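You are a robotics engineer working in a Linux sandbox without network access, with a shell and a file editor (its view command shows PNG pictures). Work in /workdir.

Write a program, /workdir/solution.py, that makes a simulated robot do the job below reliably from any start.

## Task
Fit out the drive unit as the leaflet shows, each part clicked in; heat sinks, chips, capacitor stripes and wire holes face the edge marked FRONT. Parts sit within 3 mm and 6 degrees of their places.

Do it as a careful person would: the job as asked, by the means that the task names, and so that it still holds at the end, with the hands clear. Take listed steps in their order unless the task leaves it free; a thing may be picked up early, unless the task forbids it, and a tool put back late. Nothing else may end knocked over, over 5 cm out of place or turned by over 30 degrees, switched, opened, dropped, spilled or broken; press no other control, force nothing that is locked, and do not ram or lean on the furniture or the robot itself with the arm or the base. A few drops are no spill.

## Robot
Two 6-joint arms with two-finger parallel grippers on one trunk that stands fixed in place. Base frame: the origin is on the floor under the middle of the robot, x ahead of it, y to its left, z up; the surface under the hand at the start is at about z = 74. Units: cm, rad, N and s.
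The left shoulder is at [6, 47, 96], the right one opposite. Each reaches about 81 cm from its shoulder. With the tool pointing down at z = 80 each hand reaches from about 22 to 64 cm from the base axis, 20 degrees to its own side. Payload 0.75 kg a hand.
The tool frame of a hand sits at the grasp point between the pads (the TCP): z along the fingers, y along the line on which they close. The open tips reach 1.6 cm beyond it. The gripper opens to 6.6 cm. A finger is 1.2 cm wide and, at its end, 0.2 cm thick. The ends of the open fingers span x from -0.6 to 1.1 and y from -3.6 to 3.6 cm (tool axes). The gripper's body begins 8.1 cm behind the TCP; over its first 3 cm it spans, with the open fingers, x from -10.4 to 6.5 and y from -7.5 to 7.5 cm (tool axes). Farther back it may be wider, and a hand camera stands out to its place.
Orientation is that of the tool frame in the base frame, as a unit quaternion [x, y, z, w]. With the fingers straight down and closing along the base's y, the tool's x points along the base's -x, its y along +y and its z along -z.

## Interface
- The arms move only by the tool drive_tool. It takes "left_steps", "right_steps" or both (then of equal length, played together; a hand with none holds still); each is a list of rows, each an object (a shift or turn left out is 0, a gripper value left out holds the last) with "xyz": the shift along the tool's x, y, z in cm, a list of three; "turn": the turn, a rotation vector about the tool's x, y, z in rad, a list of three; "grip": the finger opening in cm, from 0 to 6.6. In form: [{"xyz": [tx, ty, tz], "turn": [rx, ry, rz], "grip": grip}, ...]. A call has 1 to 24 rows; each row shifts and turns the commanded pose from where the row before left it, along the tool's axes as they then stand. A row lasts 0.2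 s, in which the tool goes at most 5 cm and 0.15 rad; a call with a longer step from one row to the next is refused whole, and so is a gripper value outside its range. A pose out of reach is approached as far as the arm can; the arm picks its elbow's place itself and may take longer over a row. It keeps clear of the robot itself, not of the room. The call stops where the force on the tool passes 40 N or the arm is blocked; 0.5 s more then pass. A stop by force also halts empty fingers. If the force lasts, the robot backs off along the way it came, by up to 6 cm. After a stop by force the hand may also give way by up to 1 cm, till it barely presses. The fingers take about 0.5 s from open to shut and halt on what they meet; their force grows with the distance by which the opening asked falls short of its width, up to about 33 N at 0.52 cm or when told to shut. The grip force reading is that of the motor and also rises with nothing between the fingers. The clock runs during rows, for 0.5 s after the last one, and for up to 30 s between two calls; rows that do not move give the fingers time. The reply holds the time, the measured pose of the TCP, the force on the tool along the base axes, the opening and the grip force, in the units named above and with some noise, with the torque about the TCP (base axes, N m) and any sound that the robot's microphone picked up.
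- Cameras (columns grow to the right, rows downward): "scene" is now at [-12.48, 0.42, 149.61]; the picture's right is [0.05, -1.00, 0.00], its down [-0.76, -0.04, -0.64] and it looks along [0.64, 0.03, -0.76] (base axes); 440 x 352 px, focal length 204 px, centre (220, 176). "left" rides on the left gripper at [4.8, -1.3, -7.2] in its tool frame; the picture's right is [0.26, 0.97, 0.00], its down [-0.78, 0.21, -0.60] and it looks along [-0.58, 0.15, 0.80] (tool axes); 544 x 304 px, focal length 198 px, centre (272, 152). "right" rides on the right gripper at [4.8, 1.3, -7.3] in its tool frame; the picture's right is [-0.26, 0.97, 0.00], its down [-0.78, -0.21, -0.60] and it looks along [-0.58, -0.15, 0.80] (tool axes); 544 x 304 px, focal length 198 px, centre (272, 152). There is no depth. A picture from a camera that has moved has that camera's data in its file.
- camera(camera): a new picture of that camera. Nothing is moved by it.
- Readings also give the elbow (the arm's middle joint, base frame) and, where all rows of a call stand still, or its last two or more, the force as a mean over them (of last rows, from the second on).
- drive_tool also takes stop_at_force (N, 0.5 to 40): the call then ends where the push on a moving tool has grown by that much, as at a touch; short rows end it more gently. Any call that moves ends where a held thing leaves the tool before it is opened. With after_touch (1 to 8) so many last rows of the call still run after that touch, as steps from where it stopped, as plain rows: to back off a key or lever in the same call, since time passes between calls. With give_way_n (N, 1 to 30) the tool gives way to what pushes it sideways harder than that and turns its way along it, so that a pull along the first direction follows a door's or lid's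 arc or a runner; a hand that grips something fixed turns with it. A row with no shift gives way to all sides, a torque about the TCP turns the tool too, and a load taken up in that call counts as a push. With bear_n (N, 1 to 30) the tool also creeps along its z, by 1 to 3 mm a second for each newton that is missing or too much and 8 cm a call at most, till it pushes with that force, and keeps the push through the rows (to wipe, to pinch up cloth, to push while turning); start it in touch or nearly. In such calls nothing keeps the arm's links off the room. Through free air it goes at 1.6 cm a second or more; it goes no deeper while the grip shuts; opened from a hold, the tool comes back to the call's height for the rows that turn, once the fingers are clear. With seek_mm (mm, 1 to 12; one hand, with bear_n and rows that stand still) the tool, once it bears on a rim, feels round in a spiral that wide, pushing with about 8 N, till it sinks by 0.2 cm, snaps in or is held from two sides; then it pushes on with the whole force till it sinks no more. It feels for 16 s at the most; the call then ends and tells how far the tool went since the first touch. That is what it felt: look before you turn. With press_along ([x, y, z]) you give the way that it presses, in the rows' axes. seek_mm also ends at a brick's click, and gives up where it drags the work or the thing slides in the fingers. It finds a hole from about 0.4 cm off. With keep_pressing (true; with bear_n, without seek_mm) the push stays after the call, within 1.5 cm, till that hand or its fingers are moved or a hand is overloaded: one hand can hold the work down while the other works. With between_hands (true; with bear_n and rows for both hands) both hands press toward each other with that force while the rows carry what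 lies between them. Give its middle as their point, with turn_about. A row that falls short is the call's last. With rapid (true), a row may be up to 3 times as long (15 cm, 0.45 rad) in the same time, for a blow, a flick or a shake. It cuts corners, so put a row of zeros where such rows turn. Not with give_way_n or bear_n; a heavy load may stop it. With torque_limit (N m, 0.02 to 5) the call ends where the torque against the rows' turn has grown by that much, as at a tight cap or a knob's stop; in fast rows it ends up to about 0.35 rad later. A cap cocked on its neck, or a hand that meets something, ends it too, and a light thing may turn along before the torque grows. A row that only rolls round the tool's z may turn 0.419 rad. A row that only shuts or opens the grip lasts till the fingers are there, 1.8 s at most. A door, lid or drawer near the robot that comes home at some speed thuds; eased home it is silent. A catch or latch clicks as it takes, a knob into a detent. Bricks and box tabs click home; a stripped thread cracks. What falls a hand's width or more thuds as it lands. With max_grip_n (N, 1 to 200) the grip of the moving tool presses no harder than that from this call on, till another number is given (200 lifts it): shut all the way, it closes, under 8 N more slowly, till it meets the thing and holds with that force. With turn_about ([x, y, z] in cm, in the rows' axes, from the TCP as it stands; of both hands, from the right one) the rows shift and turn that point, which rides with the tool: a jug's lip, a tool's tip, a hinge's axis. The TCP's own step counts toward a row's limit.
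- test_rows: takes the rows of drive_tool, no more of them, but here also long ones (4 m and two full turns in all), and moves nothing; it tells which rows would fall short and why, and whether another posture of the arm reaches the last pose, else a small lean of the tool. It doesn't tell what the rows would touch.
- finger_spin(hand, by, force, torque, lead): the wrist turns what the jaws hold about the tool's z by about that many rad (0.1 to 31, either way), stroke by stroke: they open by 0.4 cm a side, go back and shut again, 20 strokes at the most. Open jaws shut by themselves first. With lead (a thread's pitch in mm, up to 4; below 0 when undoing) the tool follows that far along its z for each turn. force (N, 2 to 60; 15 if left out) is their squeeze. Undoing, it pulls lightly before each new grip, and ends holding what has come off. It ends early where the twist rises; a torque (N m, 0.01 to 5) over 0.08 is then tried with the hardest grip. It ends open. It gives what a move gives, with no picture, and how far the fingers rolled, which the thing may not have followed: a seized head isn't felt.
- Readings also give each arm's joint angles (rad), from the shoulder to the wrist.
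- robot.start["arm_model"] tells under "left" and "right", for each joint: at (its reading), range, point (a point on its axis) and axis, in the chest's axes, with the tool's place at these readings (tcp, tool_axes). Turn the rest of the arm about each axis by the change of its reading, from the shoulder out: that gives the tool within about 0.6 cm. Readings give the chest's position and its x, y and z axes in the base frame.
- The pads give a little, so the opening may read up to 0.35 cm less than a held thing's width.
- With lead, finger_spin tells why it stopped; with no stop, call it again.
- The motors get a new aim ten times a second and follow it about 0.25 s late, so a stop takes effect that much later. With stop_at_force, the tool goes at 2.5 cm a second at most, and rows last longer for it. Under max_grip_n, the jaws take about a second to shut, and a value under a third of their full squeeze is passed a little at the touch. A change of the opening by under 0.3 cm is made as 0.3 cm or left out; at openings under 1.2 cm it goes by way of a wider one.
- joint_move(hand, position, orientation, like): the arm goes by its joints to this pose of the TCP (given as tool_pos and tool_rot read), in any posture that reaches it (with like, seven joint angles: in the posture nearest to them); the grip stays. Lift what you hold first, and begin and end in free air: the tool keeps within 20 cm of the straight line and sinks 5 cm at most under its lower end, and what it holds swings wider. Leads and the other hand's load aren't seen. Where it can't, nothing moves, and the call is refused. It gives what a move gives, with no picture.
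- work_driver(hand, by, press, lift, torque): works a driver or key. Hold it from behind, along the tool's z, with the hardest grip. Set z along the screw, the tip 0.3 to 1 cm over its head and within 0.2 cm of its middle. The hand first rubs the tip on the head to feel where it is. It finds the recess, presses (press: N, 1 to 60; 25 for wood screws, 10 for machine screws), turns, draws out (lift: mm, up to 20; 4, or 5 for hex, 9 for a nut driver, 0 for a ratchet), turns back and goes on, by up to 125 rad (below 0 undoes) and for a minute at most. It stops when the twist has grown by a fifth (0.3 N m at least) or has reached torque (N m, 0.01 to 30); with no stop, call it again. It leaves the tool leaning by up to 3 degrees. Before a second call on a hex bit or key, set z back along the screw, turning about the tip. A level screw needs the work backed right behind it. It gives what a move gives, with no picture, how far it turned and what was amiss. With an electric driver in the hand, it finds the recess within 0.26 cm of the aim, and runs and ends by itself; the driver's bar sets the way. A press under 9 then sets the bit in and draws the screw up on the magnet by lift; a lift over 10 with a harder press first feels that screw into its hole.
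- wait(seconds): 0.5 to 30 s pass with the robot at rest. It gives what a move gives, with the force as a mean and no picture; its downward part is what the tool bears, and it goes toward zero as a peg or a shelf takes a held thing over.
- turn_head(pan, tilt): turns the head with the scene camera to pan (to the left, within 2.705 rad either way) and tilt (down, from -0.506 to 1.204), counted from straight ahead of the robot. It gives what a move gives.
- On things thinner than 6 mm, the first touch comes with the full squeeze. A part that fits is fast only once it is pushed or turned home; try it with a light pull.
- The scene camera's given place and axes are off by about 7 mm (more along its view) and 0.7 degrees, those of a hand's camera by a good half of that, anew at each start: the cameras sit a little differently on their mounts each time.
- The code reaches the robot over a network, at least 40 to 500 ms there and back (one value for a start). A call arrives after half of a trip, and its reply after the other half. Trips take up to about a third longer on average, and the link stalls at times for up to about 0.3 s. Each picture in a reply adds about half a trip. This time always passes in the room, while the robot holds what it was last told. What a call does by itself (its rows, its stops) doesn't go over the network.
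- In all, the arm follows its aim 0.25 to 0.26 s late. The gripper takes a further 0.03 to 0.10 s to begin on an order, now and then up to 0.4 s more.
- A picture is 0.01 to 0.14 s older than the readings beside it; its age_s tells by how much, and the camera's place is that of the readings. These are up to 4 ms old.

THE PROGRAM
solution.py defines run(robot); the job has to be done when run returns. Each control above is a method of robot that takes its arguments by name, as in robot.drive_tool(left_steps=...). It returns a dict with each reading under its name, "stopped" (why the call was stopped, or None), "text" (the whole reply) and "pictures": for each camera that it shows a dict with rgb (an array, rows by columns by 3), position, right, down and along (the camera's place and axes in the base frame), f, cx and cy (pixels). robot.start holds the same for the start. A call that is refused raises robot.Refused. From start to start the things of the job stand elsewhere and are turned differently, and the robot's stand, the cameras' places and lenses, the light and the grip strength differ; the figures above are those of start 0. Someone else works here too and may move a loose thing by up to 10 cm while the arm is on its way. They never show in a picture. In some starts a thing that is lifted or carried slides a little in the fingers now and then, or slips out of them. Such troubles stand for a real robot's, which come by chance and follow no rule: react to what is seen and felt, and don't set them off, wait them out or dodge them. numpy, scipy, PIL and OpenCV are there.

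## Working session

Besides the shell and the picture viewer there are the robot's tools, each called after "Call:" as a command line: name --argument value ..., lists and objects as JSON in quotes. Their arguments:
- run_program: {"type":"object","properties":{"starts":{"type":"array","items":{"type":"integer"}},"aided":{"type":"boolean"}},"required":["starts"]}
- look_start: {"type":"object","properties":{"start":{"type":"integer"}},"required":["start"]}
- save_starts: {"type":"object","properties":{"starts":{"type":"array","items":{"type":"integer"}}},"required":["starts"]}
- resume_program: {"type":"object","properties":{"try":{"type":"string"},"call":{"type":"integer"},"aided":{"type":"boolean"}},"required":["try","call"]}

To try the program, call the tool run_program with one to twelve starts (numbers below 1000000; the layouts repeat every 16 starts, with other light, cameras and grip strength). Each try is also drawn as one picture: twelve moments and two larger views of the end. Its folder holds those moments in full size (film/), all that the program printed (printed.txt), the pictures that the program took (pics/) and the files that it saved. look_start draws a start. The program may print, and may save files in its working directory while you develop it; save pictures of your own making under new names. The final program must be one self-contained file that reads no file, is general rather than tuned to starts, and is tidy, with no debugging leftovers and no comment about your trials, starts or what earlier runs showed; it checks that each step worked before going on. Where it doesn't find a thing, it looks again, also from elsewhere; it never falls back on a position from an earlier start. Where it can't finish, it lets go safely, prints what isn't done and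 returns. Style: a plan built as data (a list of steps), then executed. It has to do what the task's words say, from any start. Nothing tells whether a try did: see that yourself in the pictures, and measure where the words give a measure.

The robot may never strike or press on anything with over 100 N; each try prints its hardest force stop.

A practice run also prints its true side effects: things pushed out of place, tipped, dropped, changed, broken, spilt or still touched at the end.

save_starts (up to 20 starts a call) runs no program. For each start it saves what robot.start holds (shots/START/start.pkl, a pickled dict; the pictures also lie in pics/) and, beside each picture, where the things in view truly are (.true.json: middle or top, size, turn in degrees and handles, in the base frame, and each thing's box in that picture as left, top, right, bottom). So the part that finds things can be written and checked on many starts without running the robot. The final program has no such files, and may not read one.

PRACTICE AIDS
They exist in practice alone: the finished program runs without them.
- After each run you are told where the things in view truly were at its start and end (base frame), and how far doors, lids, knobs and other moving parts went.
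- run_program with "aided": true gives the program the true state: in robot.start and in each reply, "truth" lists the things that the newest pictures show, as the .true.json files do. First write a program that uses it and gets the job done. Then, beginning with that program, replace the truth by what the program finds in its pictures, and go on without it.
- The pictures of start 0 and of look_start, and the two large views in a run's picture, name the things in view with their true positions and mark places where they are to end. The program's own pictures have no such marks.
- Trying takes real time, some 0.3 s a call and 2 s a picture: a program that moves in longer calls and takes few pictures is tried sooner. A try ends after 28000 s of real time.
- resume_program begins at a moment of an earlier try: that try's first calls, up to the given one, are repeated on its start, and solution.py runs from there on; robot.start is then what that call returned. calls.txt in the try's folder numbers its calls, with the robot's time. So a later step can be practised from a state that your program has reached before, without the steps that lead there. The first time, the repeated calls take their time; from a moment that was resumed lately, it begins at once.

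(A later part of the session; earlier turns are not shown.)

```bash
cd /workdir && ls && wc -l src/* && cat tmp/final.sh tmp/mk.sh
```

```text
__pycache__
pics
runs
shots
solution.py
src
start0
tmp
   105 src/a_geom.py
    76 src/b_shapes.py
   199 src/b_things.py
   244 src/c_vision.py
   137 src/d_arm.py
   213 src/e_room.py
   226 src/e_scan.py
   236 src/f_body.py
   363 src/g_eyes.py
   320 src/h_plan.py
   398 src/i_work.py
  2517 total
cd /workdir; cat src/[a-y]_*.py | grep -v '#D$' > tmp/final.py; python3 -m py_compile tmp/final.py && cp tmp/final.py solution.py
cd /workdir; cat src/[a-y]_*.py tmp/dev.py "$@" > solution.py; python3 -m py_compile solution.py
```

```bash
cd /workdir && cat src/i_work.py
```

```text
# ---------------------------------------------------------------- doing the work

TRIES = 16
# Fingers that shut to less than this hold nothing.
EMPTY = 0.08
# A picture or a pose that the sums can't cope with is a setback too.
MISHAPS = (Setback, ValueError, IndexError, cv2.error)


def centred(kind, hold, pinch):
    """A part's pose in the hand once the pads have squared it up and brought it to their middle."""
    line = hold[:3, :3] @ pinch[:3, 1]
    if kind.sort in ROUND and abs(pinch[2, 1]) < 0.5:
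        line = Y - hold[1, 2] * hold[:3, 2]
    point = carry(hold @ pinch, PADS)
    return pose_of(point * (1, 0, 1), rot_of(np.cross(line, Y))) @ pose_of(-point) @ hold


def stripe_turn(view, pose):
    """How far round its black ring the end of a capacitor's stripe lies from where a pose has it, if that is much."""
    places = view.pixels(carry(pose, circle(0, 0, 1.08, 4.0, 360))) - 0.5
    light = np.log(cv2.remap(view.rgb.astype('f'), places.astype('f')[None], None, cv2.INTER_LINEAR)[0].sum(1) + 60)
    rise = np.roll(light, -4) - np.roll(light, 4)
    sight = inverse(pose)[:3, 3] - 4 * Z
    angles = np.arange(-180, 180) if sight[2] > 0.42 * norm(sight) else np.arange(-20, 21)
    edges = np.array([rise[(angles + 244) % 360], -rise[(angles + 296) % 360]])
    scores = blur(edges.sum(0) + edges.min(0), 2.0).ravel()
    angle = angles[scores.argmax()]
    return angle * DEG * (abs(angle) > 4 and scores.max() > 0.5 + abs(angle) / 150 and sight[2] > 0.36 * norm(sight))


def fit_held(arm, view, leeway, twist, slides=((0, 0, 0),)):
    """The best fit of the part in a hand, starting from each of these slides (x, z, swivel) between the pads."""
    part, pads = arm.part, inverse(arm.mount) @ pose_of(PADS)
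    lie = pose_of(-PADS) @ centred(part.kind, arm.hold, arm.pinch)
    back, camera = adjoint(inverse(lie)), inverse(pads @ lie)[:3, 3]
    swivel, roll = (0.07, 0.03) if part.kind.sort in ROUND else (0.03, 0)
    if part.kind.sort == 'capacitor':
        swivel, roll = swivel / (1 + 15 * foot_hidden(part.shape, camera)), roll / (1 + 3 * stripe_hidden(camera))
    doubt = back @ np.diag((0.1 * leeway, 0.04, 0.1 * leeway, 0.01, swivel * twist, 0.01)) ** 2 @ back.T
    doubt[5, 5] += (roll * twist) ** 2
    fit = partial(Fit, view, part.shape, prior=np.linalg.inv(doubt), expected=pads @ lie)
    starts = [pads @ pose_of((x, 0, z), rot_y(angle)) @ lie for x, z, angle in slides]
    rough = sorted((fit(start, (2, 2)) for start in starts), key=Fit.evidence)
    best = max((fit(each.pose, (2, 2, 1, 1)) for each in rough[-1 - len(rough) // 25:]), key=Fit.evidence)
    if part.kind.sort == 'capacitor':
        best.pose = best.pose @ pose_of(rot=rot_z(stripe_turn(view, best.pose)))
    return best


def has_slid(shape, firm, loose, odds):
    """Whether a loose fit puts a part elsewhere than a firm one does, and is that much better."""
    moved = np.abs(carry(firm.pose, shape.corners) - carry(loose.pose, shape.corners)).max()
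    LOG('  hold', 'firm', firm.match, round(firm.evidence()), 'loose', loose.match, round(loose.evidence()), dstep(firm.pose, loose.pose))  #D
    return moved > 0.22 and loose.evidence() + 500 > odds * (max(firm.evidence(), 0) + 500)


def fit_offered(giver, view, pose, leeway):
    """The fit of a part that the other hand holds out near a pose; its distance is better known than seen."""
    shape, expected = giver.part.shape, inverse(view.pose) @ pose
    sight, about = shape.middle - inverse(expected)[:3, 3], adjoint(pose_of(-shape.middle))
    prior = belief(np.eye(3), leeway, 0.02 * leeway)
    prior[:3, :3] += np.outer(sight, sight) / (0.07 * norm(sight)) ** 2
    holding = hand_shape(giver.gap, 3, giver.part, giver.hold)
    hand = slide(view, holding, expected @ inverse(giver.hold), 2, 50 * leeway)[1]
    starts = (expected, hand @ giver.hold, slide(view, shape, expected, 2, 50 * leeway)[1])
    fits = (Fit(view, shape, start, (2, 2, 2, 1, 1, 1), about.T @ prior @ about, expected) for start in starts)
    return max(fits, key=Fit.evidence)


def lowest_tip(arm, pose):
    return placed(pose, hand_balls(arm.side, arm.gap, TIPS))[:, 2].min()


class Fitter:
    """Carries out the steps of the plan."""

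    def __init__(self, robot):
        self.room = Room()
        self.body = Body(robot, self.room)
        self.eyes = Eyes(self.body)
        self.presses, self.inspections, self.unsure = 0, 0, False
        self.clicked, self.tows = [], []

    def go(self, arm, pose, grip=None):
        """Travels to a pose, with the other arm out of the way."""
        self.body.park(self.body.other(arm))
        self.body.travel(arm, pose, grip)

    def approach(self, arm, goal, gap):
        """Lines the fingers up just short of a pose."""
        self.body.glide(arm, backed_off(goal, 2.6), grip=gap)
        self.body.settle(arm, backed_off(goal, 2.3), within=(0.15, 0.15, 0.6), moves=2)

    def take(self, arm, part, pose, grip, excess):
        """Shuts the fingers on a part that is at a pose; tells whether their opening fits it."""
        self.body.grip(arm, 0)
        LOG('  shut', arm.gap, grip.widths, dstep(inverse(grip.poses), inverse(arm.pose) @ pose))  #D
        if not max(EMPTY, 0.6 * grip.widths - 0.6) < arm.gap < grip.widths + excess:
            return False
        arm.part, arm.pinch, arm.hold = part, grip.poses, centred(part.kind, inverse(arm.pose) @ pose, grip.poses)
        self.presses, self.inspections, self.unsure = 0, 0, False
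        return True

    def let_go(self, arm, away, spare=0.8):
        """Opens the fingers a little and draws the hand back to a pose."""
        arm.part = None
        self.body.grip(arm, opening(arm.gap, spare + 0.1))
        self.body.glide(arm, away)

    def view_held(self, arm):
        if arm.gap < EMPTY:
            raise Setback(f'the {arm.part.name} left the fingers')
        return self.eyes.view(arm)

    def check_hold(self, arm, leeway=0.4):
        """Takes a picture and corrects the pose of the part in a hand by it; raises if the part seems to have slid."""
        view, up = self.view_held(arm), arm.pose[2, :3]
        firm = fit_held(arm, view, leeway, leeway)
        loose = fit_held(arm, view, 4, 4, [(-up[0] * by, -up[2] * by, 0) for by in (0, 0.35, 0.7, 1.05)])
        if arm.part.name == 'control card':
            # Seen edge-on, it may have been taken far from where that was meant.
            slides = itertools.product(np.linspace(-1, 1, 5), np.linspace(-1, 1, 5), [0])
            loose = max(loose, fit_held(arm, view, 4, 0.5, slides), key=Fit.evidence)
        view.im = overlay(view, arm.part.shape, firm.pose); SAVE('hold', view.im)  #D
        if has_slid(arm.part.shape, firm, loose, 1.1 + 0.4 * self.inspections):
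            self.unsure = True
            raise Setback(f'the {arm.part.name} may have slid')
        arm.hold = arm.mount @ firm.pose
        return view

    def inspect(self, arm):
        """Finds how a part lies in the hand, from two pictures over the bare mat laid on each other."""
        views = []
        for spin in (-0.25, 0.25):
            self.body.travel(arm, pose_of((33, 46 * arm.side, 94), rot_z(spin) @ DOWN))
            views.append(self.view_held(arm))
        view = views[1]
        view.rgb = cv2.addWeighted(views[0].rgb, 0.5, view.rgb, 0.5, 0)
        fit = fit_held(arm, view, 1, 1)
        for twist, swivels in ((0.7, [0]), (4, np.linspace(-0.26, 0.26, 5))):
            slides = itertools.product(np.linspace(-1.05, 1.05, 7), np.linspace(-1.5, 1.5, 6), swivels)
            looser = fit_held(arm, view, 4, twist, slides)
            fit = looser if has_slid(arm.part.shape, fit, looser, 1.08) else fit
        old = arm.hold  #D
        arm.hold = arm.mount @ fit.pose
        LOG('  INSPECTED', dstep(old, arm.hold)); SAVE('hold', overlay(view, arm.part.shape, inverse(arm.mount) @ arm.hold))  #D
        self.unsure, self.inspections = False, self.inspections + 1

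    def roomy_gap(self, arm, part, pose, gaps):
        """Of these openings the widest that leaves room round the fingers near a part, else the one with most room."""
        boxes = [box for box in self.room.boxes(part) if box is not BENCH]
        room = clearance(boxes, placed(pose, hand_balls(arm.side, gaps)))
        return gaps[np.argmax(np.minimum(room, 0.5) + gaps / 5 * (room > 0.2))]

    def pick(self, planner, planned, arm, skew, grip):
        body, cost = self.body, planner.pick_cost(planned, arm, planned.turned(skew), grip)
        before = backed_off(planned.turned(skew) @ grip.poses)
        self.go(arm, before, self.roomy_gap(arm, planned, before, opening(grip.widths, np.array([3.5, 2.5, 1.6]))))
        part = self.eyes.read(self.eyes.view(arm), planned)
        if not part:
            self.eyes.lost.append(planned.middle)
            raise Setback(f'the {planned.name} is not where it was')
        if len(part.rivals) > 1 and part.looks < 4:
            return self.eyes.make_sure(part)
        pose = min(part.turned(skew) @ twins_of(part.kind), key=lambda twin: apart(twin, planned.turned(skew))[1])
        LOG('  cost', cost, planner.pick_cost(part, arm, pose, grip), 'sunk', part.sunk)  #D
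        if not part.like(planned, 0.15, 1) or norm(part.middle - planned.middle) > 1.5:
            return None
        if planner.pick_cost(part, arm, pose, grip) > cost + 0.3 * part.looks:
            return None
        spares = np.array([1.6, 1.3, 1.0, 0.7]) + 3 * abs(skew)
        gap = self.roomy_gap(arm, part, backed_off(pose @ grip.poses, 0.3), opening(grip.widths, spares))
        pose = shifted(pose, -0.8 * part.sunk * Z)
        goal, heights = pose @ grip.poses, carry(pose, part.shape.corners)[:, 2]
        self.approach(arm, goal, gap)
        if np.ptp(heights) > 1.4:
            body.settle(arm, goal)
        else:
            # Beside a flat part the fingertips feel for the ground.
            spare = lowest_tip(arm, goal) - heights.min()
            body.settle(arm, shifted(goal, 0.4 * Z), within=(0.12, 0.12, 0.3))
            body.press(arm, TIP, carry(goal, TIP) - spare * Z, 3)
            pose = shifted(pose, np.clip((arm.pose - goal)[2, 3] + spare, -0.8, 0.4) * Z)
        if not self.take(arm, part, pose, grip, 0.5):
            self.room.snags.append(goal)
            self.let_go(arm, backed_off(goal), 0.5)
            raise Setback(f'the fingers missed the {part.name}')
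        self.room.parts.remove(part)
        if not body.lift(arm):
            self.let_go(arm, backed_off(goal))
            raise Setback(f'the {part.name} does not come up')
        return self.check_hold(arm, 1 + 20 * abs(skew))

    def set_down(self, arm, pose):
        body, part = self.body, arm.part
        self.go(arm, shifted(pose @ inverse(arm.hold), LIFT * Z))
        self.check_hold(arm)
        body.settle(arm, shifted(pose @ inverse(arm.hold), 0.8 * Z), within=(1, 1, 0.6), moves=2)
        body.press(arm, arm.hold[:3, 3], np.r_[carry(arm.pose, arm.hold[:3, 3])[:2], pose[2, 3]], 4)
        self.room.put(part.name, pose_of((arm.pose @ arm.hold)[:3, 3], pose[:3, :3]))
        self.let_go(arm, backed_off(arm.pose), 1.4)

    def hand_over(self, giver, pose, grip):
        body, taker, part, away = self.body, self.body.other(giver), giver.part, pose_of(-BACK_OFF * Z)
        self.go(giver, pose @ inverse(giver.hold))
        self.check_hold(giver)
        pose = giver.pose @ giver.hold
        body.travel(taker, pose @ grip.poses @ away, opening(grip.widths, 3.0))
        for leeway, back in ((0.6, 2.5), (0.3, 0)):
            view = self.eyes.view(taker, offer=True)
            fit = fit_offered(giver, view, pose, leeway)
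            LOG('  offered', fit.match, dstep(pose, view.pose @ fit.pose)); SAVE('offer', overlay(view, part.shape, fit.pose))  #D
            if fit.match < 0.35:
                raise Setback(f'the {taker.name} hand does not make out the {part.name}')
            pose = view.pose @ fit.pose
            goal = pose @ grip.poses @ pose_of(-back * Z)
            body.glide(taker, goal, grip=opening(grip.widths, 1.3))
            body.settle(taker, goal, within=np.full(3, 0.12 + 0.08 * back), moves=4)
        if giver.gap < EMPTY or not self.take(taker, part, pose, grip, 0.1):
            self.let_go(taker, taker.pose @ away, max(grip.widths - taker.gap, 0) + 1.2)
            raise Setback(f'the {taker.name} hand missed the {part.name}')
        self.let_go(giver, giver.pose @ away, 1.2)
        body.park(giver)
        self.check_hold(taker, 1.5)

    def grip_anew(self, arm, foot):
        """Takes a new hold, nearer to the middle of its top, of a part that stands in its socket with its foot here."""
        body, part, hand = self.body, arm.part, shifted(arm.pose, (foot[2] - (arm.pose @ arm.hold)[2, 3]) * Z)
        pose, across = hand @ arm.hold, np.cross(hand[:3, 1], Z)
        rise = np.clip(foot[2] + part.shape.high[2] - carry(hand, TIP)[2] - 0.55, 0, 0.7) * (part.kind.sort != 'card')
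        LOG('  HIGHER', rise, across @ (foot - carry(hand, PADS)))  #D
        shift = rise * Z + across @ (foot - carry(hand, PADS)) * across
        arm.part = None
        with suppress(Setback):
            body.grip(arm, opening(arm.gap, 0.8))
            body.settle(arm, shifted(hand, shift), within=(0.12, 0.12, 0.18))
        arm.part, arm.hold = part, inverse(arm.pose) @ pose
        body.grip(arm, 0)

    def insert(self, arm, seat, step):
        body, rim, clicks = self.body, KINDS[step.part].socket.top - FLOOR, self.body.clicks
        self.go(arm, shifted(self.room.board @ seat @ inverse(arm.hold), LIFT * Z))
        for height, within in ((1.9, (0.3, 0.3, 0.7)), (0.8, (0.15, 0.15, 0.5))):
            view = self.check_hold(arm)
            pose = self.eyes.keep_board(view) @ seat
            SAVE('hold', overlay(view, board_shape(self.room.filled), view.fit.pose, im=view.im, col=(255, 255, 0)))  #D
            over = shifted(pose @ inverse(arm.hold), (rim + height) * Z)
            if norm((over - arm.pose)[:2, 3]) > 1:
                body.glide(arm, shifted(over, (arm.pose - over)[2, 3] * Z))
            body.settle(arm, over, arm.hold[:3, 3], within)
        LOG('  over', dstep(pose, arm.pose @ arm.hold))  #D
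        # The camera judges worst how far the part lies along the pads, so later presses try to both sides.
        ahead, across = arm.pose[:3, 2] * (1, 1, 0), np.cross(arm.pose[:3, 1], Z)
        aside = (0.08 * ahead, 0.3 * ahead, -0.25 * across, 0.25 * across)[self.presses % 4]
        # A capacitor that is pushed hard on to the rim swivels in the fingers.
        free = rim + (-0.3 if step.part == 'capacitor' and self.presses < 4 else 0.15)
        self.presses, self.inspections, self.unsure = self.presses + 1, 0, True
        for holds_left in (2, 1, 0):
            # The thin control card would swivel in a hold beside its middle, so that only stands it in its slot.
            lopsided = norm(carry(inverse(arm.hold), PADS)[:2]) > 1
            gentle = lopsided and step.part == 'control card'
            force = 7 if gentle else min(27 + 3 * (self.presses - holds_left), 28)
            try:
                body.press(arm, arm.hold[:3, 3], pose[:3, 3] + aside, force, 0.2 if gentle else 0.7, rim, free)
            except Setback:
                if body.clicks == clicks:
                    raise
            reached = arm.pose @ arm.hold
            LOG('  SEEN', step.part, body.clicks > clicks, dstep(pose, reached), 'lean', np.arccos(-arm.pose[2, 2]) / DEG, truly(step, arm))  #D
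            if body.clicks > clicks:
                self.clicked.append(step)
                break
            entered = -0.15 < (reached - pose)[2, 3] < free + (0.15 if gentle else -0.27)
            poor_hold = lopsided or lowest_tip(arm, arm.pose) < pose[2, 3] + rim + 0.3
            if not (entered and poor_hold and holds_left) and body.lift(arm):
                self.room.snags.append(pose @ inverse(arm.hold))
                raise Setback(f'the {step.part} did not click in')
            if holds_left:
                self.grip_anew(arm, np.r_[pose[:2, 3], reached[2, 3]])
        self.room.mark(step, True)
        self.room.snags = []
        self.let_go(arm, backed_off(arm.pose))

    def tow(self, shift, arm, grip):
        """Draws the board nearer by one of its empty sockets."""
        body, gap = self.body, opening(grip.widths, 1.2)
        self.tows.append(np.zeros(3))
        self.go(arm, backed_off(self.room.board @ grip.poses), gap)
        planned, board = self.room.board, self.eyes.keep_board(self.eyes.view(arm))
        if apart(planned, board)[0] > 1:
            return
        self.approach(arm, board @ grip.poses, gap)
        body.settle(arm, board @ grip.poses, within=(0.15, 0.15, 0.2))
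        start, lead = arm.pose, arm.lead
        try:
            body.grip(arm, 0)
            for share in (0.35, 0.55, 0.75, 0.9, 1):
                body.glide(arm, shifted(start, share * shift), 0.3)
                LOG('  towing', (arm.pose - start)[:3, 3], arm.gap, REC.last[arm.name + '_contact_force'])  #D
            body.relax(arm, lead)
        finally:
            self.tows[-1] = (arm.pose - start)[:3, 3] * (1, 1, 0)
            self.eyes.put_board(shifted(self.room.board, self.tows[-1]))
            self.let_go(arm, backed_off(arm.pose), 1.1)
        self.tows[-1] = (self.eyes.keep_board(self.eyes.view(arm)) - board)[:3, 3] * (1, 1, 0)
        LOG('  TOWED', self.tows[-1], dstep(board, self.room.board))  #D

    def advance(self, step, whim):
        """Does the next thing that brings a step nearer to its end; tells whether it is done."""
        arm = next((arm for arm in self.body.arms if arm.part), None)
        shift = None if arm or len(self.tows) > 3 else Planner(self.body, step).tow_shift(sum(self.tows))
        if arm and self.unsure:
            self.inspect(arm)
        elif arm:
            move, *details = Planner(self.body, step, whim).best_move(arm)
            moves = {'seat': partial(self.insert, step=step), 'rest': self.set_down, 'pass': self.hand_over}
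            moves[move](arm, *details)
        elif shift is not None:
            self.tow(shift, *Planner(self.body, step).best_tow(shift))
        else:
            self.eyes.search(step.part)
            parts = [part for part in self.room.parts if part.name == step.part]
            if not parts:
                self.room.parts = []
                raise Setback(f'no {step.part} is in sight')
            planner = Planner(self.body, step, whim)
            self.pick(planner, *planner.best_pick(parts)[1:])
        return step in self.room.filled

    def recover(self):
        """Notes a part that has been lost, and draws the hands back from each other and from the bench."""
        body = self.body
        for arm in body.arms:
            if arm.part and arm.gap < EMPTY:
                place = carry(arm.pose, TIP)
                self.eyes.lost.append(np.r_[place[:2], self.room.heights(place[None]) + 1])
                arm.part = None
        for arm in sorted(body.arms, key=lambda arm: bool(arm.part)):
            low = TABLE + 8 - carry(arm.pose, TIP)[2]
            with suppress(Setback):
                if apart(arm.pose, body.other(arm).pose)[0] < 7:
                    body.glide(arm, arm.pose @ pose_of(-BACK_OFF * Z))
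                elif low > 1:
                    body.glide(arm, shifted(arm.pose, low * Z) if arm.part else backed_off(arm.pose, low + 1))

    def persist(self, attempt):
        """Repeats an attempt, with more variety after each setback, until it tells that it is done."""
        setbacks = 0
        for _ in range(4 * TRIES):
            try:
                if attempt(0.4 * setbacks):
                    return True
            except MISHAPS as setback:
                print(setback)
                LOG('SETBACK', setback)  #D
                self.recover()
                setbacks += 1
                if setbacks == TRIES:
                    break
        return False

    def prepare(self, _):
        if self.eyes.scene is None:
            self.eyes.get_bearings()
        self.eyes.search()
        return True

    def check_pops(self, _):
        while self.body.pops:
            self.eyes.find_popped(self.body.pops[-1])
            self.body.pops.pop()
        return True

    def clear_away(self, _):
        """Puts down what is still held and takes the hands out of the way."""
        for arm in self.body.arms:
            if arm.part:
                step = next(step for step in PLAN if step.part == arm.part.name)
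                self.set_down(arm, Planner(self.body, step).any_rest(arm))
            self.body.park(arm, OPEN)
        return True


def run(robot):
    robot = record(robot)  #D
    fitter = Fitter(robot)
    if fitter.persist(fitter.prepare):
        for _ in range(2 * len(PLAN)):
            step = next((step for step in PLAN if step not in fitter.room.filled), None)
            LOG('STEP', step, 'cpu', time.process_time())  #D
            if not (step and fitter.persist(partial(fitter.advance, step)) and fitter.persist(fitter.check_pops)):
                break
    fitter.persist(lambda _: [fitter.eyes.look_over(step) for step in fitter.room.filled] or True)  #D
    fitter.persist(fitter.clear_away)
    left = [step.part for step in PLAN if step not in fitter.clicked or step not in fitter.room.filled]
    print('Not clicked in: ' + ', '.join(left) if left else 'All parts are clicked in.')
    LOG('END', left, 'cpu', time.process_time())  #D
```

```bash
cd /workdir && cat src/f_body.py
```

```text
# ---------------------------------------------------------------- moving

BACK_OFF, LIFT = 5.5, 6.0


class Setback(Exception):
    """Something did not go as meant; the step is taken up again from what is seen then."""


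def eased(length):
    """Fractions of a way that is this many full rows long, starting and ending gently."""
    for count in itertools.count(1):
        speeds = np.minimum(np.minimum(np.arange(1, count + 1), np.arange(count, 0, -1)) / 3, 1)
        if speeds.sum() >= length:
            return np.cumsum(speeds) / speeds.sum()


class Body:
    """The two arms and their moves."""

    def __init__(self, robot, room):
        self.robot, self.room = robot, room
        self.arms = [Arm(name, robot.start) for name in ('left', 'right')]
        self.chance, self.clicks, self.pops = np.random.default_rng(0), 0, []

    def other(self, arm):
        return self.arms[arm is self.arms[0]]

    def note(self, reply):
        for arm in self.arms:
            arm.note(reply)
            if reply['stopped']:
                arm.aim, arm.strain = arm.reading, np.zeros(6)
        self.clicks += 'snap' in reply['text']
        if re.search(r'\bpop\b', reply['text']):
            self.pops.append(min((arm.pose[:3, 3] for arm in self.arms), key=self.room.off_board))
        return reply

    def play(self, arm, rows, **options):
        try:
            return self.note(self.robot.drive_tool(**{f'{arm.name}_steps': rows}, **options))
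        except self.robot.Refused as refusal:
            raise Setback(str(refusal)) from None

    def drive(self, arm, aims, grip=None):
        """Plays commanded poses, one to a row."""
        for first in range(0, len(aims), 24):
            poses = [arm.aim, *aims[first:first + 24]]
            steps = [step_between(a, b).tolist() for a, b in zip(poses, poses[1:])]
            rows = [dict(xyz=step[:3], turn=step[3:]) for step in steps]
            if grip is not None and first == 0:
                rows[0]['grip'] = float(grip)
            reply = self.play(arm, rows)
            if reply['stopped']:
                raise Setback(reply['stopped'])
            if 'out of reach' in reply['text']:
                # A stop makes the commanded pose known again.
                arm.aim = arm.reading
                self.play(arm, [dict(xyz=[0, 0, -0.25])] * 4 + [dict(xyz=[0, 0, 0.25])] * 4, stop_at_force=0.5)
                raise Setback(f'the {arm.name} arm fell short')
            arm.aim = poses[-1]
            for change in np.diff(arm.angles(np.array(poses)), axis=0):
                arm.strain = np.clip(arm.strain + change, -PLAY, PLAY)
        return reply

    def grip(self, arm, gap, rows=1):
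        return self.drive(arm, [arm.aim] * rows, gap)

    def line(self, start, end, speed):
        step = step_between(start, end)
        return [stepped(start, step * t) for t in eased(max(norm(step[:3]) / speed, norm(step[3:]) / 0.1))]

    def swing(self, arm, way):
        """Commanded poses along a way through joint angles."""
        aims = []
        for a, b in zip(way, way[1:]):
            samples = arm.counted(np.linspace(a, b, 9))
            length = 8 * max(max(d / 4.6, r / 0.142) for d, r in map(apart, samples, samples[1:]))
            aims += list(arm.counted(a + eased(length)[:, None] * (b - a)))
        return aims

    def room_for(self, arm, joints, gap, boxes):
        """For each set of joint angles the gaps to the known things, to what may lie about and to the other arm."""
        other, balls = self.other(arm), arm_balls(arm, joints, gap)
        others = arm_balls(other, other.joints, other.gap)
        return np.stack([clearance(boxes, balls), clearance([CLUTTER], balls), gap_between(balls, others)], -1)

    def way_to(self, arm, start, goal, gap):
        """Joint angles to pass through so that the arm stays clear."""
        boxes = self.room.boxes()
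        ends = np.minimum(self.room_for(arm, np.array([start, goal]), gap, boxes), 2.8)

        def shortfall(way):
            joints = np.vstack([np.linspace(a, b, 2 + int(np.abs(b - a) @ (30, 30, 20, 10, 10, 5)))
                                for a, b in zip(way, way[1:])])
            places = arm.links(joints)[2][:, :3, 3]
            wanted = np.minimum(ends + 0.25 * cdist(places, places[[0, -1]])[..., None] - 0.3, 2.8).min(1)
            return (wanted - self.room_for(arm, joints, gap, boxes)).max()

        def raised(joints, by, fold):
            return np.clip(joints + (0, -by - fold, 1.6 * fold, 0, by - 0.6 * fold, 0), LOWEST, HIGHEST)

        ways = [[start, goal]]
        for by, fold in ((0.1, 0), (0.1, 0.2), (0.22, 0), (0.22, 0.35), (0.35, 0.6)):
            a, b = raised(start, by, fold), raised(goal, by, fold)
            ways += [[start, b, goal], [start, a, goal], [start, a, b, goal]]
        for _ in range(25):
            a, b = (raised(j + self.chance.normal(0, 0.2, 6), *self.chance.uniform(0, 0.4, 2)) for j in (start, goal))
            ways.append([start, a, b, goal])
        tried = []
        for way in ways:
            tried.append(shortfall(way))
            if tried[-1] <= 0:
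                break
        if min(tried) > 1.5:
            raise Setback(f'no clear way for the {arm.name} arm')
        return ways[np.argmin(tried)]

    def travel(self, arm, pose, grip=None):
        """Goes through free air to a pose, roughly."""
        start, goal = arm.angles(arm.aim) + arm.errors[:6], arm.joints_for(pose)
        if slack(goal) < -0.1:
            raise Setback(f'out of reach for the {arm.name} arm')
        way = self.way_to(arm, start, goal, arm.gap if grip is None else grip)
        self.drive(arm, self.swing(arm, way), grip)

    def glide(self, arm, pose, speed=1.5, grip=None):
        """Goes straight to a pose, commanding each soft joint as far ahead as it will trail."""
        poses = [arm.reading] + self.line(arm.reading, arm.counted(arm.joints_for(pose)), speed)
        joints = arm.angles(np.array(poses))
        lead, strain, aims = arm.lead, arm.strain, []
        for before, after in zip(joints, joints[1:]):
            change = after - before
            strain = np.clip(strain + np.where(np.abs(change) > 0.001, 12 * change, 0), -PLAY, PLAY)
            aims += [before + lead + strain] * (not aims) + [after + lead + strain]
        return self.drive(arm, list(arm.links(np.array(aims))[2]), grip)

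    def nudge(self, arm, change):
        """Turns joints a little, taking up their play first."""
        strain = np.clip(arm.strain + 8 * change, -PLAY, PLAY)
        return self.turn(arm, change + (strain - arm.strain) * (1, 0.75, 0, 1, 1, 1))

    def turn(self, arm, change, rows=1):
        joints = arm.angles(arm.aim) + np.linspace(0, change, rows + 1)[1:]
        return self.drive(arm, list(arm.links(joints)[2]))

    def relax(self, arm, lead):
        """Stops pushing, given the lead that the arm had in free air."""
        self.turn(arm, arm.angles(arm.reading) + lead - arm.angles(arm.aim), 3)
        arm.strain = np.zeros(6)

    def settle(self, arm, pose, point=TIP, within=(0.1, 0.1, 0.12), moves=8):
        """Brings a point of the hand to where it would be at a pose, or as low as it gets without pushing."""
        lead, free = arm.lead, max(arm.push, 2.5)
        for move in range(moves):
            miss = carry(pose, point) - carry(arm.pose, point)
            off = miss / within / max(1, 0.4 * move)
            LOG('  settle', miss, dstep(arm.pose, pose)[3:])  #D
            if norm(miss / (0.4, 0.4, 0.9)) > 1 or apart(arm.pose, pose)[1] > 2 * DEG:
                self.glide(arm, pose, 1.0)
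            elif norm(off[:2]) > 1 or abs(off[2]) > 1:
                self.nudge(arm, arm.change_for(point, miss if abs(off[2]) > 1 else miss[:2]))
            else:
                break
            above = (carry(arm.pose, point) - carry(pose, point))[2]
            if arm.push > free + 4.5:
                LOG('  touch', arm.push, above)  #D
                self.relax(arm, lead)
                pose = shifted(pose, np.clip(above + 0.08, 0.08, 0.8) * Z)
        if norm((carry(pose, point) - carry(arm.pose, point)) / np.add(within, (0.5, 0.5, 0.9))) > 1:
            raise Setback(f'the {arm.name} hand does not get to its place')

    def press(self, arm, foot, goal, force, beyond=1.0, rim=-1.0, free=np.inf):
        """Steers a point of the hand down past a rim to a goal and pushes until it clicks, up to a force and a depth.

        It gives up where it is held up above the height down to which the way should be free.
        """
        sink, push = arm.change_for(foot, -Z), -arm.slopes(foot)[2] / STIFFNESS
        lead, spring, clicks = arm.lead, sink[1] / push[1], self.clicks
        load, share, pauses, owed = 0.0, 0.8, 5, -0.5 * arm.strain * (0, 0, 1, 0, 0, 0)
        for _ in range(32):
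            miss = goal - carry(arm.pose, foot)
            steering = load < 4 and -miss[2] > rim - 0.35
            step = 0.22 if steering else 0.3 if load < 5 else 0.45
            if steering and pauses and -miss[2] < rim + 0.45 and norm(miss[:2]) > 0.14:
                step, pauses = 0.04, pauses - 1
            aside = arm.change_for(foot, 0.75 * miss[:2] * steering)
            play = np.clip(arm.strain + 8 * aside, -PLAY, PLAY) - arm.strain
            ahead = step * (share * sink + (1 - share) * spring * push * (load > 1))
            change = aside + play * (1, 0, 0, 0, 0, 0) + owed + ahead
            change[1] = step * sink[1]
            self.turn(arm, change, 2)
            felt, sunk = arm.push - 2, goal[2] - miss[2] - carry(arm.pose, foot)[2]
            gained = max(0.0, min(load + (step - sunk) * spring, felt)) - load
            load, share = load + gained, np.clip(sunk / step, 0.15, 0.9) if step > 0.1 else 0.7
            owed = gained * push + (sunk * sink - ahead) * (not steering)
            LOG('  press', carry(arm.pose, foot) - goal, 'load', load, felt, step)  #D
            held_up = load > 9 and -miss[2] - sunk > free
            if self.clicks > clicks or held_up or load > force or felt > force + 6 or miss[2] + sunk > beyond:
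                break
        self.relax(arm, lead)

    def lift(self, arm):
        """Raises a hand, first with a light pull; tells whether what it holds came along."""
        start, lead = arm.pose, arm.lead
        pull, rest = partial(self.glide, arm, shifted(start, 1.3 * Z)), partial(self.relax, arm, lead)
        for move in (pull, pull, rest) * 2:
            move()
            if arm.pose[2, 3] > start[2, 3] + 0.55:
                self.glide(arm, shifted(start, LIFT * Z))
                return True
        return False

    def viewpoint(self, arm, place, distance=10.0, unlike=()):
        """A clear pose from which the arm's camera sees a place, not along the given lines of sight; or None."""
        away = place - arm.shoulder
        tilts, spins = (a.ravel() * DEG for a in np.meshgrid(np.arange(-15, 76, 15), np.arange(0, 360, 20)))
        rots = rot_z(np.arctan2(away[1], away[0])) @ turns(1, -tilts) @ turns(2, spins) @ DOWN
        poses = poses_of(place - rots @ (0.9 - 0.08 * distance, 0, distance), rots)
        joints = arm.joints_for(poses)
        costs = 3 * tilts ** 2 + 0.4 * np.abs(joints - arm.joints).max(1)
        sights = place - (poses @ arm.mount)[:, :3, 3]
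        for sight in unlike:
            costs += 25 * (sights @ sight / norm(sights, axis=1) / norm(sight) - 0.8).clip(0)
        boxes = self.room.boxes()
        for i in np.argsort(costs):
            if slack(joints[i]) > 0 and self.room_for(arm, joints[i], arm.gap, boxes).min() > 2.4:
                return poses[i]
        return None

    def park(self, arm, grip=None):
        pose = pose_of((33, 46 * arm.side, 97), DOWN)
        if apart(arm.pose, pose)[0] > 5:
            self.travel(arm, pose, grip)
```

```bash
cd /workdir && cat src/g_eyes.py | sed -n 1,400p | grep -n "look_over\|find_popped" ; sed -n '/def look_over/,$p' src/g_eyes.py; cat tmp/ck.py; cat tmp/lg.sh; cat src/d_arm.py
```

```text
328:    def look_over(self, step):
341:    def find_popped(self, place):
344:        off, step = max(((self.look_over(step), step) for step in near), default=(0, None))
    def look_over(self, step):
        """How far from its place a near view shows a fitted part; None if it is not made out."""
        view = self.look_at(carry(self.room.board @ seat_of(step), KINDS[step.part].shape.middle))
        if not view or self.sight_board(view) is None:
            return 0.0
        seated = Part(step.part, self.room.board @ seat_of(step), belief(np.eye(3), 0.5, 0.15))
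        scan = Scan(view, copy(self.room))
        scan.room.mark(step, False)
        scan.expect()
        seen = scan.refine(seated, reach=24)
        LOG('  LOOKED', step.part, bool(seen.score), seen.match, seen.gain, dstep(seated.pose, seen.pose), norm(seen.middle - seated.middle))  #D
        return norm(seen.middle - seated.middle) if seen.score else 0.45

    def find_popped(self, place):
        """Lists as loose again the part near a place that sits worst in its socket, unless all sit well."""
        near = [step for step in self.room.filled if norm(((self.room.board @ seat_of(step))[:3, 3] - place)[:2]) < 10]
        off, step = max(((self.look_over(step), step) for step in near), default=(0, None))
        if off > 0.35:
            self.room.mark(step, False)
            self.lost.append(self.room.put(step.part, self.room.board @ seat_of(step)).middle)

    def make_sure(self, part):
        """Looks at a part from more sides while it might lie another way than is thought."""
        sights = []
        while part in self.room.parts and (len(part.rivals) > 1 or part.hopeless) and len(sights) < 3:
            LOG(' make sure', part.name, [round(float(r.score / part.score), 2) for r in part.rivals])  #D
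            view = self.look_at(part.middle, sights)
            if not view:
                break
            sights.append(part.middle - view.pose[:3, 3])
            seen = self.read(view, part)
            if not seen and part.looks > 1 and not part.hopeless:
                self.room.parts = [other for other in self.room.parts if norm(other.middle - part.middle) > 1] + [part]
            part = seen or part


# true seat check from aided logs
import sys,glob,re
for d in sorted(glob.glob(f'/workdir/runs/{sys.argv[1]}_start*')):
    L=[l for l in open(d+'/log.txt') if 'SEEN' in l and 'True' in l];bad=[];w=0
    for l in L:
        m=re.findall(r"'true', array\(\[(.*?)\]\), (?:np.float64\()?([-\d.]+)\)?, (\d+)\)",l)
        if not m:continue
        z=float(m[0][0].split(',')[2]);y,t=float(m[0][1]),int(m[0][2]);w=max(w,abs(y),t)
        if abs(z-.1)>.17 or abs(y)>4 or t>4:bad.append(' '.join(l.split()[:5])+str(m[0]))
    print(d[-12:],len(L),'worst deg',w,bad)
# usage: lg.sh run from to [exclude regex]
awk -v a=$2 -v b=$3 '$1>=a && $1<=b' /workdir/runs/$1/log.txt | grep -vE "${4:-settle|gone \[\]}" | sed -E 's/ +/ /g; s/\[ /[/g; s/array//g; s/np.float[0-9]+//g' | cut -c1-220
# ---------------------------------------------------------------- the arms

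UPPER_ARM, FOREARM, HAND = 30.594, 30.0, 20.0
OPEN = 6.6
DOWN = np.diag([-1.0, 1.0, -1.0])
# Waist, upper arm from the vertical, elbow bend, forearm roll, wrist pitch, wrist spin.
LOWEST = np.array([-2.0, -0.9, 0.36, -2.85, 0.25, -2.88])
HIGHEST = np.array([2.0, 1.385, 2.8, 2.85, 2.06, 2.88])
# How far each joint trails its command.
PLAY = np.array([0.0021, 0.016, 0.0065, 0.0025, 0.0025, 0.002])
# In N cm for each rad.
STIFFNESS = np.array([150, 275, 320, 130, 140, 50]) * 100.0
# Spreads of an arm's errors: six joint zeros, the place of its base, the seat of its gripper.
ARM_SPREADS = np.r_[0.012, 0.012, 0.015, 0.05, 0.05, 0.05, 0.6, 0.6, 0.6, 0.15, 0.1, 0.15, 0.006, 0.006, 0.006]


def turns(axis, angles):
    """Rotations about the x, y or z axis (0, 1, 2) for an array of angles."""
    i, j = (axis + 1) % 3, (axis + 2) % 3
    out = np.zeros(np.shape(angles) + (3, 3))
    out[..., axis, axis] = 1
    out[..., i, i] = out[..., j, j] = np.cos(angles)
    out[..., j, i] = np.sin(angles)
    out[..., i, j] = -out[..., j, i]
    return out


def poses_of(places, rots):
    out = np.zeros(np.broadcast_shapes(np.shape(places)[:-1], np.shape(rots)[:-2]) + (4, 4))
    out[..., :3, :3], out[..., :3, 3], out[..., 3, 3] = rots, places, 1
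    return out


def slack(joints):
    """How far the joints stay within their working ranges; below 0 they are outside."""
    return np.minimum(joints - LOWEST, HIGHEST - joints).min(-1)


class Arm:
    """One arm. Poses are true ones, except aim and reading, which are as the motors count."""

    def __init__(self, name, start):
        self.name, self.side = name, 1 if name == 'left' else -1
        self.shoulder = np.array([6.0, 47.0 * self.side, 96.0])
        self.errors = np.zeros(len(ARM_SPREADS))
        self.note(start)
        self.aim, self.strain = self.reading, np.zeros(6)
        along, right = np.array([-0.577, 0.153 * self.side, 0.8023]), np.array([0.2563 * self.side, 0.9666, 0])
        axes = np.c_[right, np.cross(along, right), along]
        self.mount = pose_of((4.82, -1.28 * self.side, -7.25), rot_of(vector_of(axes)))
        self.part = self.hold = self.pinch = None

    def note(self, reply):
        turn = Rotation.from_quat(reply[f'{self.name}_tool_rot'])
        self.reading = pose_of(reply[f'{self.name}_tool_pos'], turn.as_matrix())
        self.gap, self.push = reply[f'{self.name}_finger_gap'], reply[f'{self.name}_contact_force'][2]

    def links(self, joints):
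        """Elbow, wrist and tool pose for joint angles."""
        waist, upper, bend, roll, pitch, spin = np.moveaxis(joints, -1, 0)
        base = turns(2, waist)
        fore = base @ turns(1, upper + bend)
        rot = fore @ turns(2, roll) @ turns(1, pitch) @ turns(2, spin)
        elbow = self.shoulder + UPPER_ARM * (base @ turns(1, upper))[..., 2]
        wrist = elbow + FOREARM * fore[..., 2]
        return elbow, wrist, poses_of(wrist + HAND * rot[..., 2], rot)

    def angles(self, poses):
        """Joint angles of a faultless arm for tool poses; out of reach, the elbow is straight."""
        wrist = poses[..., :3, 3] - HAND * poses[..., :3, 2] - self.shoulder
        span = norm(wrist, axis=-1)
        waist = np.arctan2(wrist[..., 1], wrist[..., 0])
        bend = np.arccos(np.clip((span ** 2 - UPPER_ARM ** 2 - FOREARM ** 2) / (2 * UPPER_ARM * FOREARM), -1, 1))
        upper = np.arccos(wrist[..., 2] / span) - np.arctan2(FOREARM * np.sin(bend), UPPER_ARM + FOREARM * np.cos(bend))
        rest = np.swapaxes(turns(2, waist) @ turns(1, upper + bend), -1, -2) @ poses[..., :3, :3]
        return np.stack([waist, upper, bend, np.arctan2(rest[..., 1, 2], rest[..., 0, 2]),
                         np.arccos(rest[..., 2, 2].clip(-1, 1)), np.arctan2(rest[..., 2, 1], -rest[..., 2, 0])], -1)

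    def joints_for(self, poses):
        """True joint angles for true tool poses."""
        return self.angles(pose_of(-self.errors[6:9]) @ poses @ inverse(stepped(np.eye(4), self.errors[9:])))

    def counted(self, joints):
        """The pose that the motors count at true joint angles."""
        return self.links(joints - self.errors[:6])[2]

    def truly(self, reading, errors=None):
        errors = self.errors if errors is None else errors
        return stepped(shifted(self.links(self.angles(reading) + errors[:6])[2], errors[6:9]), errors[9:])

    @property
    def pose(self):
        return self.truly(self.reading)

    @property
    def joints(self):
        return self.angles(self.reading) + self.errors[:6]

    @property
    def lead(self):
        """How far the joints are commanded ahead of their readings, beyond their play."""
        return self.angles(self.aim) - self.angles(self.reading) - self.strain

    def slopes(self, point):
        """How a point of the hand moves with each joint."""
        places = self.links(self.joints + 1e-4 * np.eye(7, 6, -1))[2][:, :3] @ np.r_[point, 1]
        return (places[1:] - places[0]).T / 1e-4

    def change_for(self, point, shift):
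        """Joint changes that shift a point of the hand a little and spare the joints with much friction."""
        slopes = self.slopes(point)[:len(shift)]
        shares = slopes * (1, len(shift) - 2, 0, 0.3, 1, 0)
        return np.linalg.solve(shares @ slopes.T + 2 * np.eye(len(shift)), shift) @ shares

    def fingers(self, view, mount=None):
        quads = carry(inverse(self.mount if mount is None else mount), hand_shape(self.gap).quads)
        return (view.draw(quads)[0] > 0).astype('f')

    def find_mount(self, views):
        """Finds where the camera sits on the gripper from the outline of the fingers in several views."""
        images = [blur(view.rgb.astype('f'), 0.6) for view in views]
        lit = [(a.max(2) > 125) | ((a.max(2) - a.min(2) > 24) & (a.max(2) > 80)) for a in images]
        dark = cv2.morphologyEx((np.mean(lit, 0) < 0.2).astype('f'), cv2.MORPH_OPEN, np.ones((3, 3)))
        weights = np.zeros((views[0].height // 2, views[0].width // 2), 'f')
        weights[:120] = shrink(grow(self.fingers(views[0]), 16), 2)[:120]
        weights[:, 70:200] *= 2.5
        prior, step = 3 / np.repeat((0.3, 0.005), 3) ** 2, np.zeros(6)
        for sigma in (6, 6, 4, 3, 2, 2, 1.2, 1.2, 1.2):
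            drawn, *others = (blur(shrink(self.fingers(views[0], stepped(self.mount, step + d)), 2), sigma).ravel()
                              for d in np.eye(7, 6, -1) * np.repeat((0.04, 0.004), 3))
            slopes = (np.array(others) - drawn) / np.repeat((0.04, 0.004), 3)[:, None]
            miss = blur(shrink(dark, 2), sigma).ravel() - drawn
            weighted = slopes * weights.ravel() / (1 + (miss / 0.3) ** 2)
            step += np.linalg.solve(weighted @ slopes.T + np.diag(prior), weighted @ miss - prior * step)
        self.mount = stepped(self.mount, step)
```

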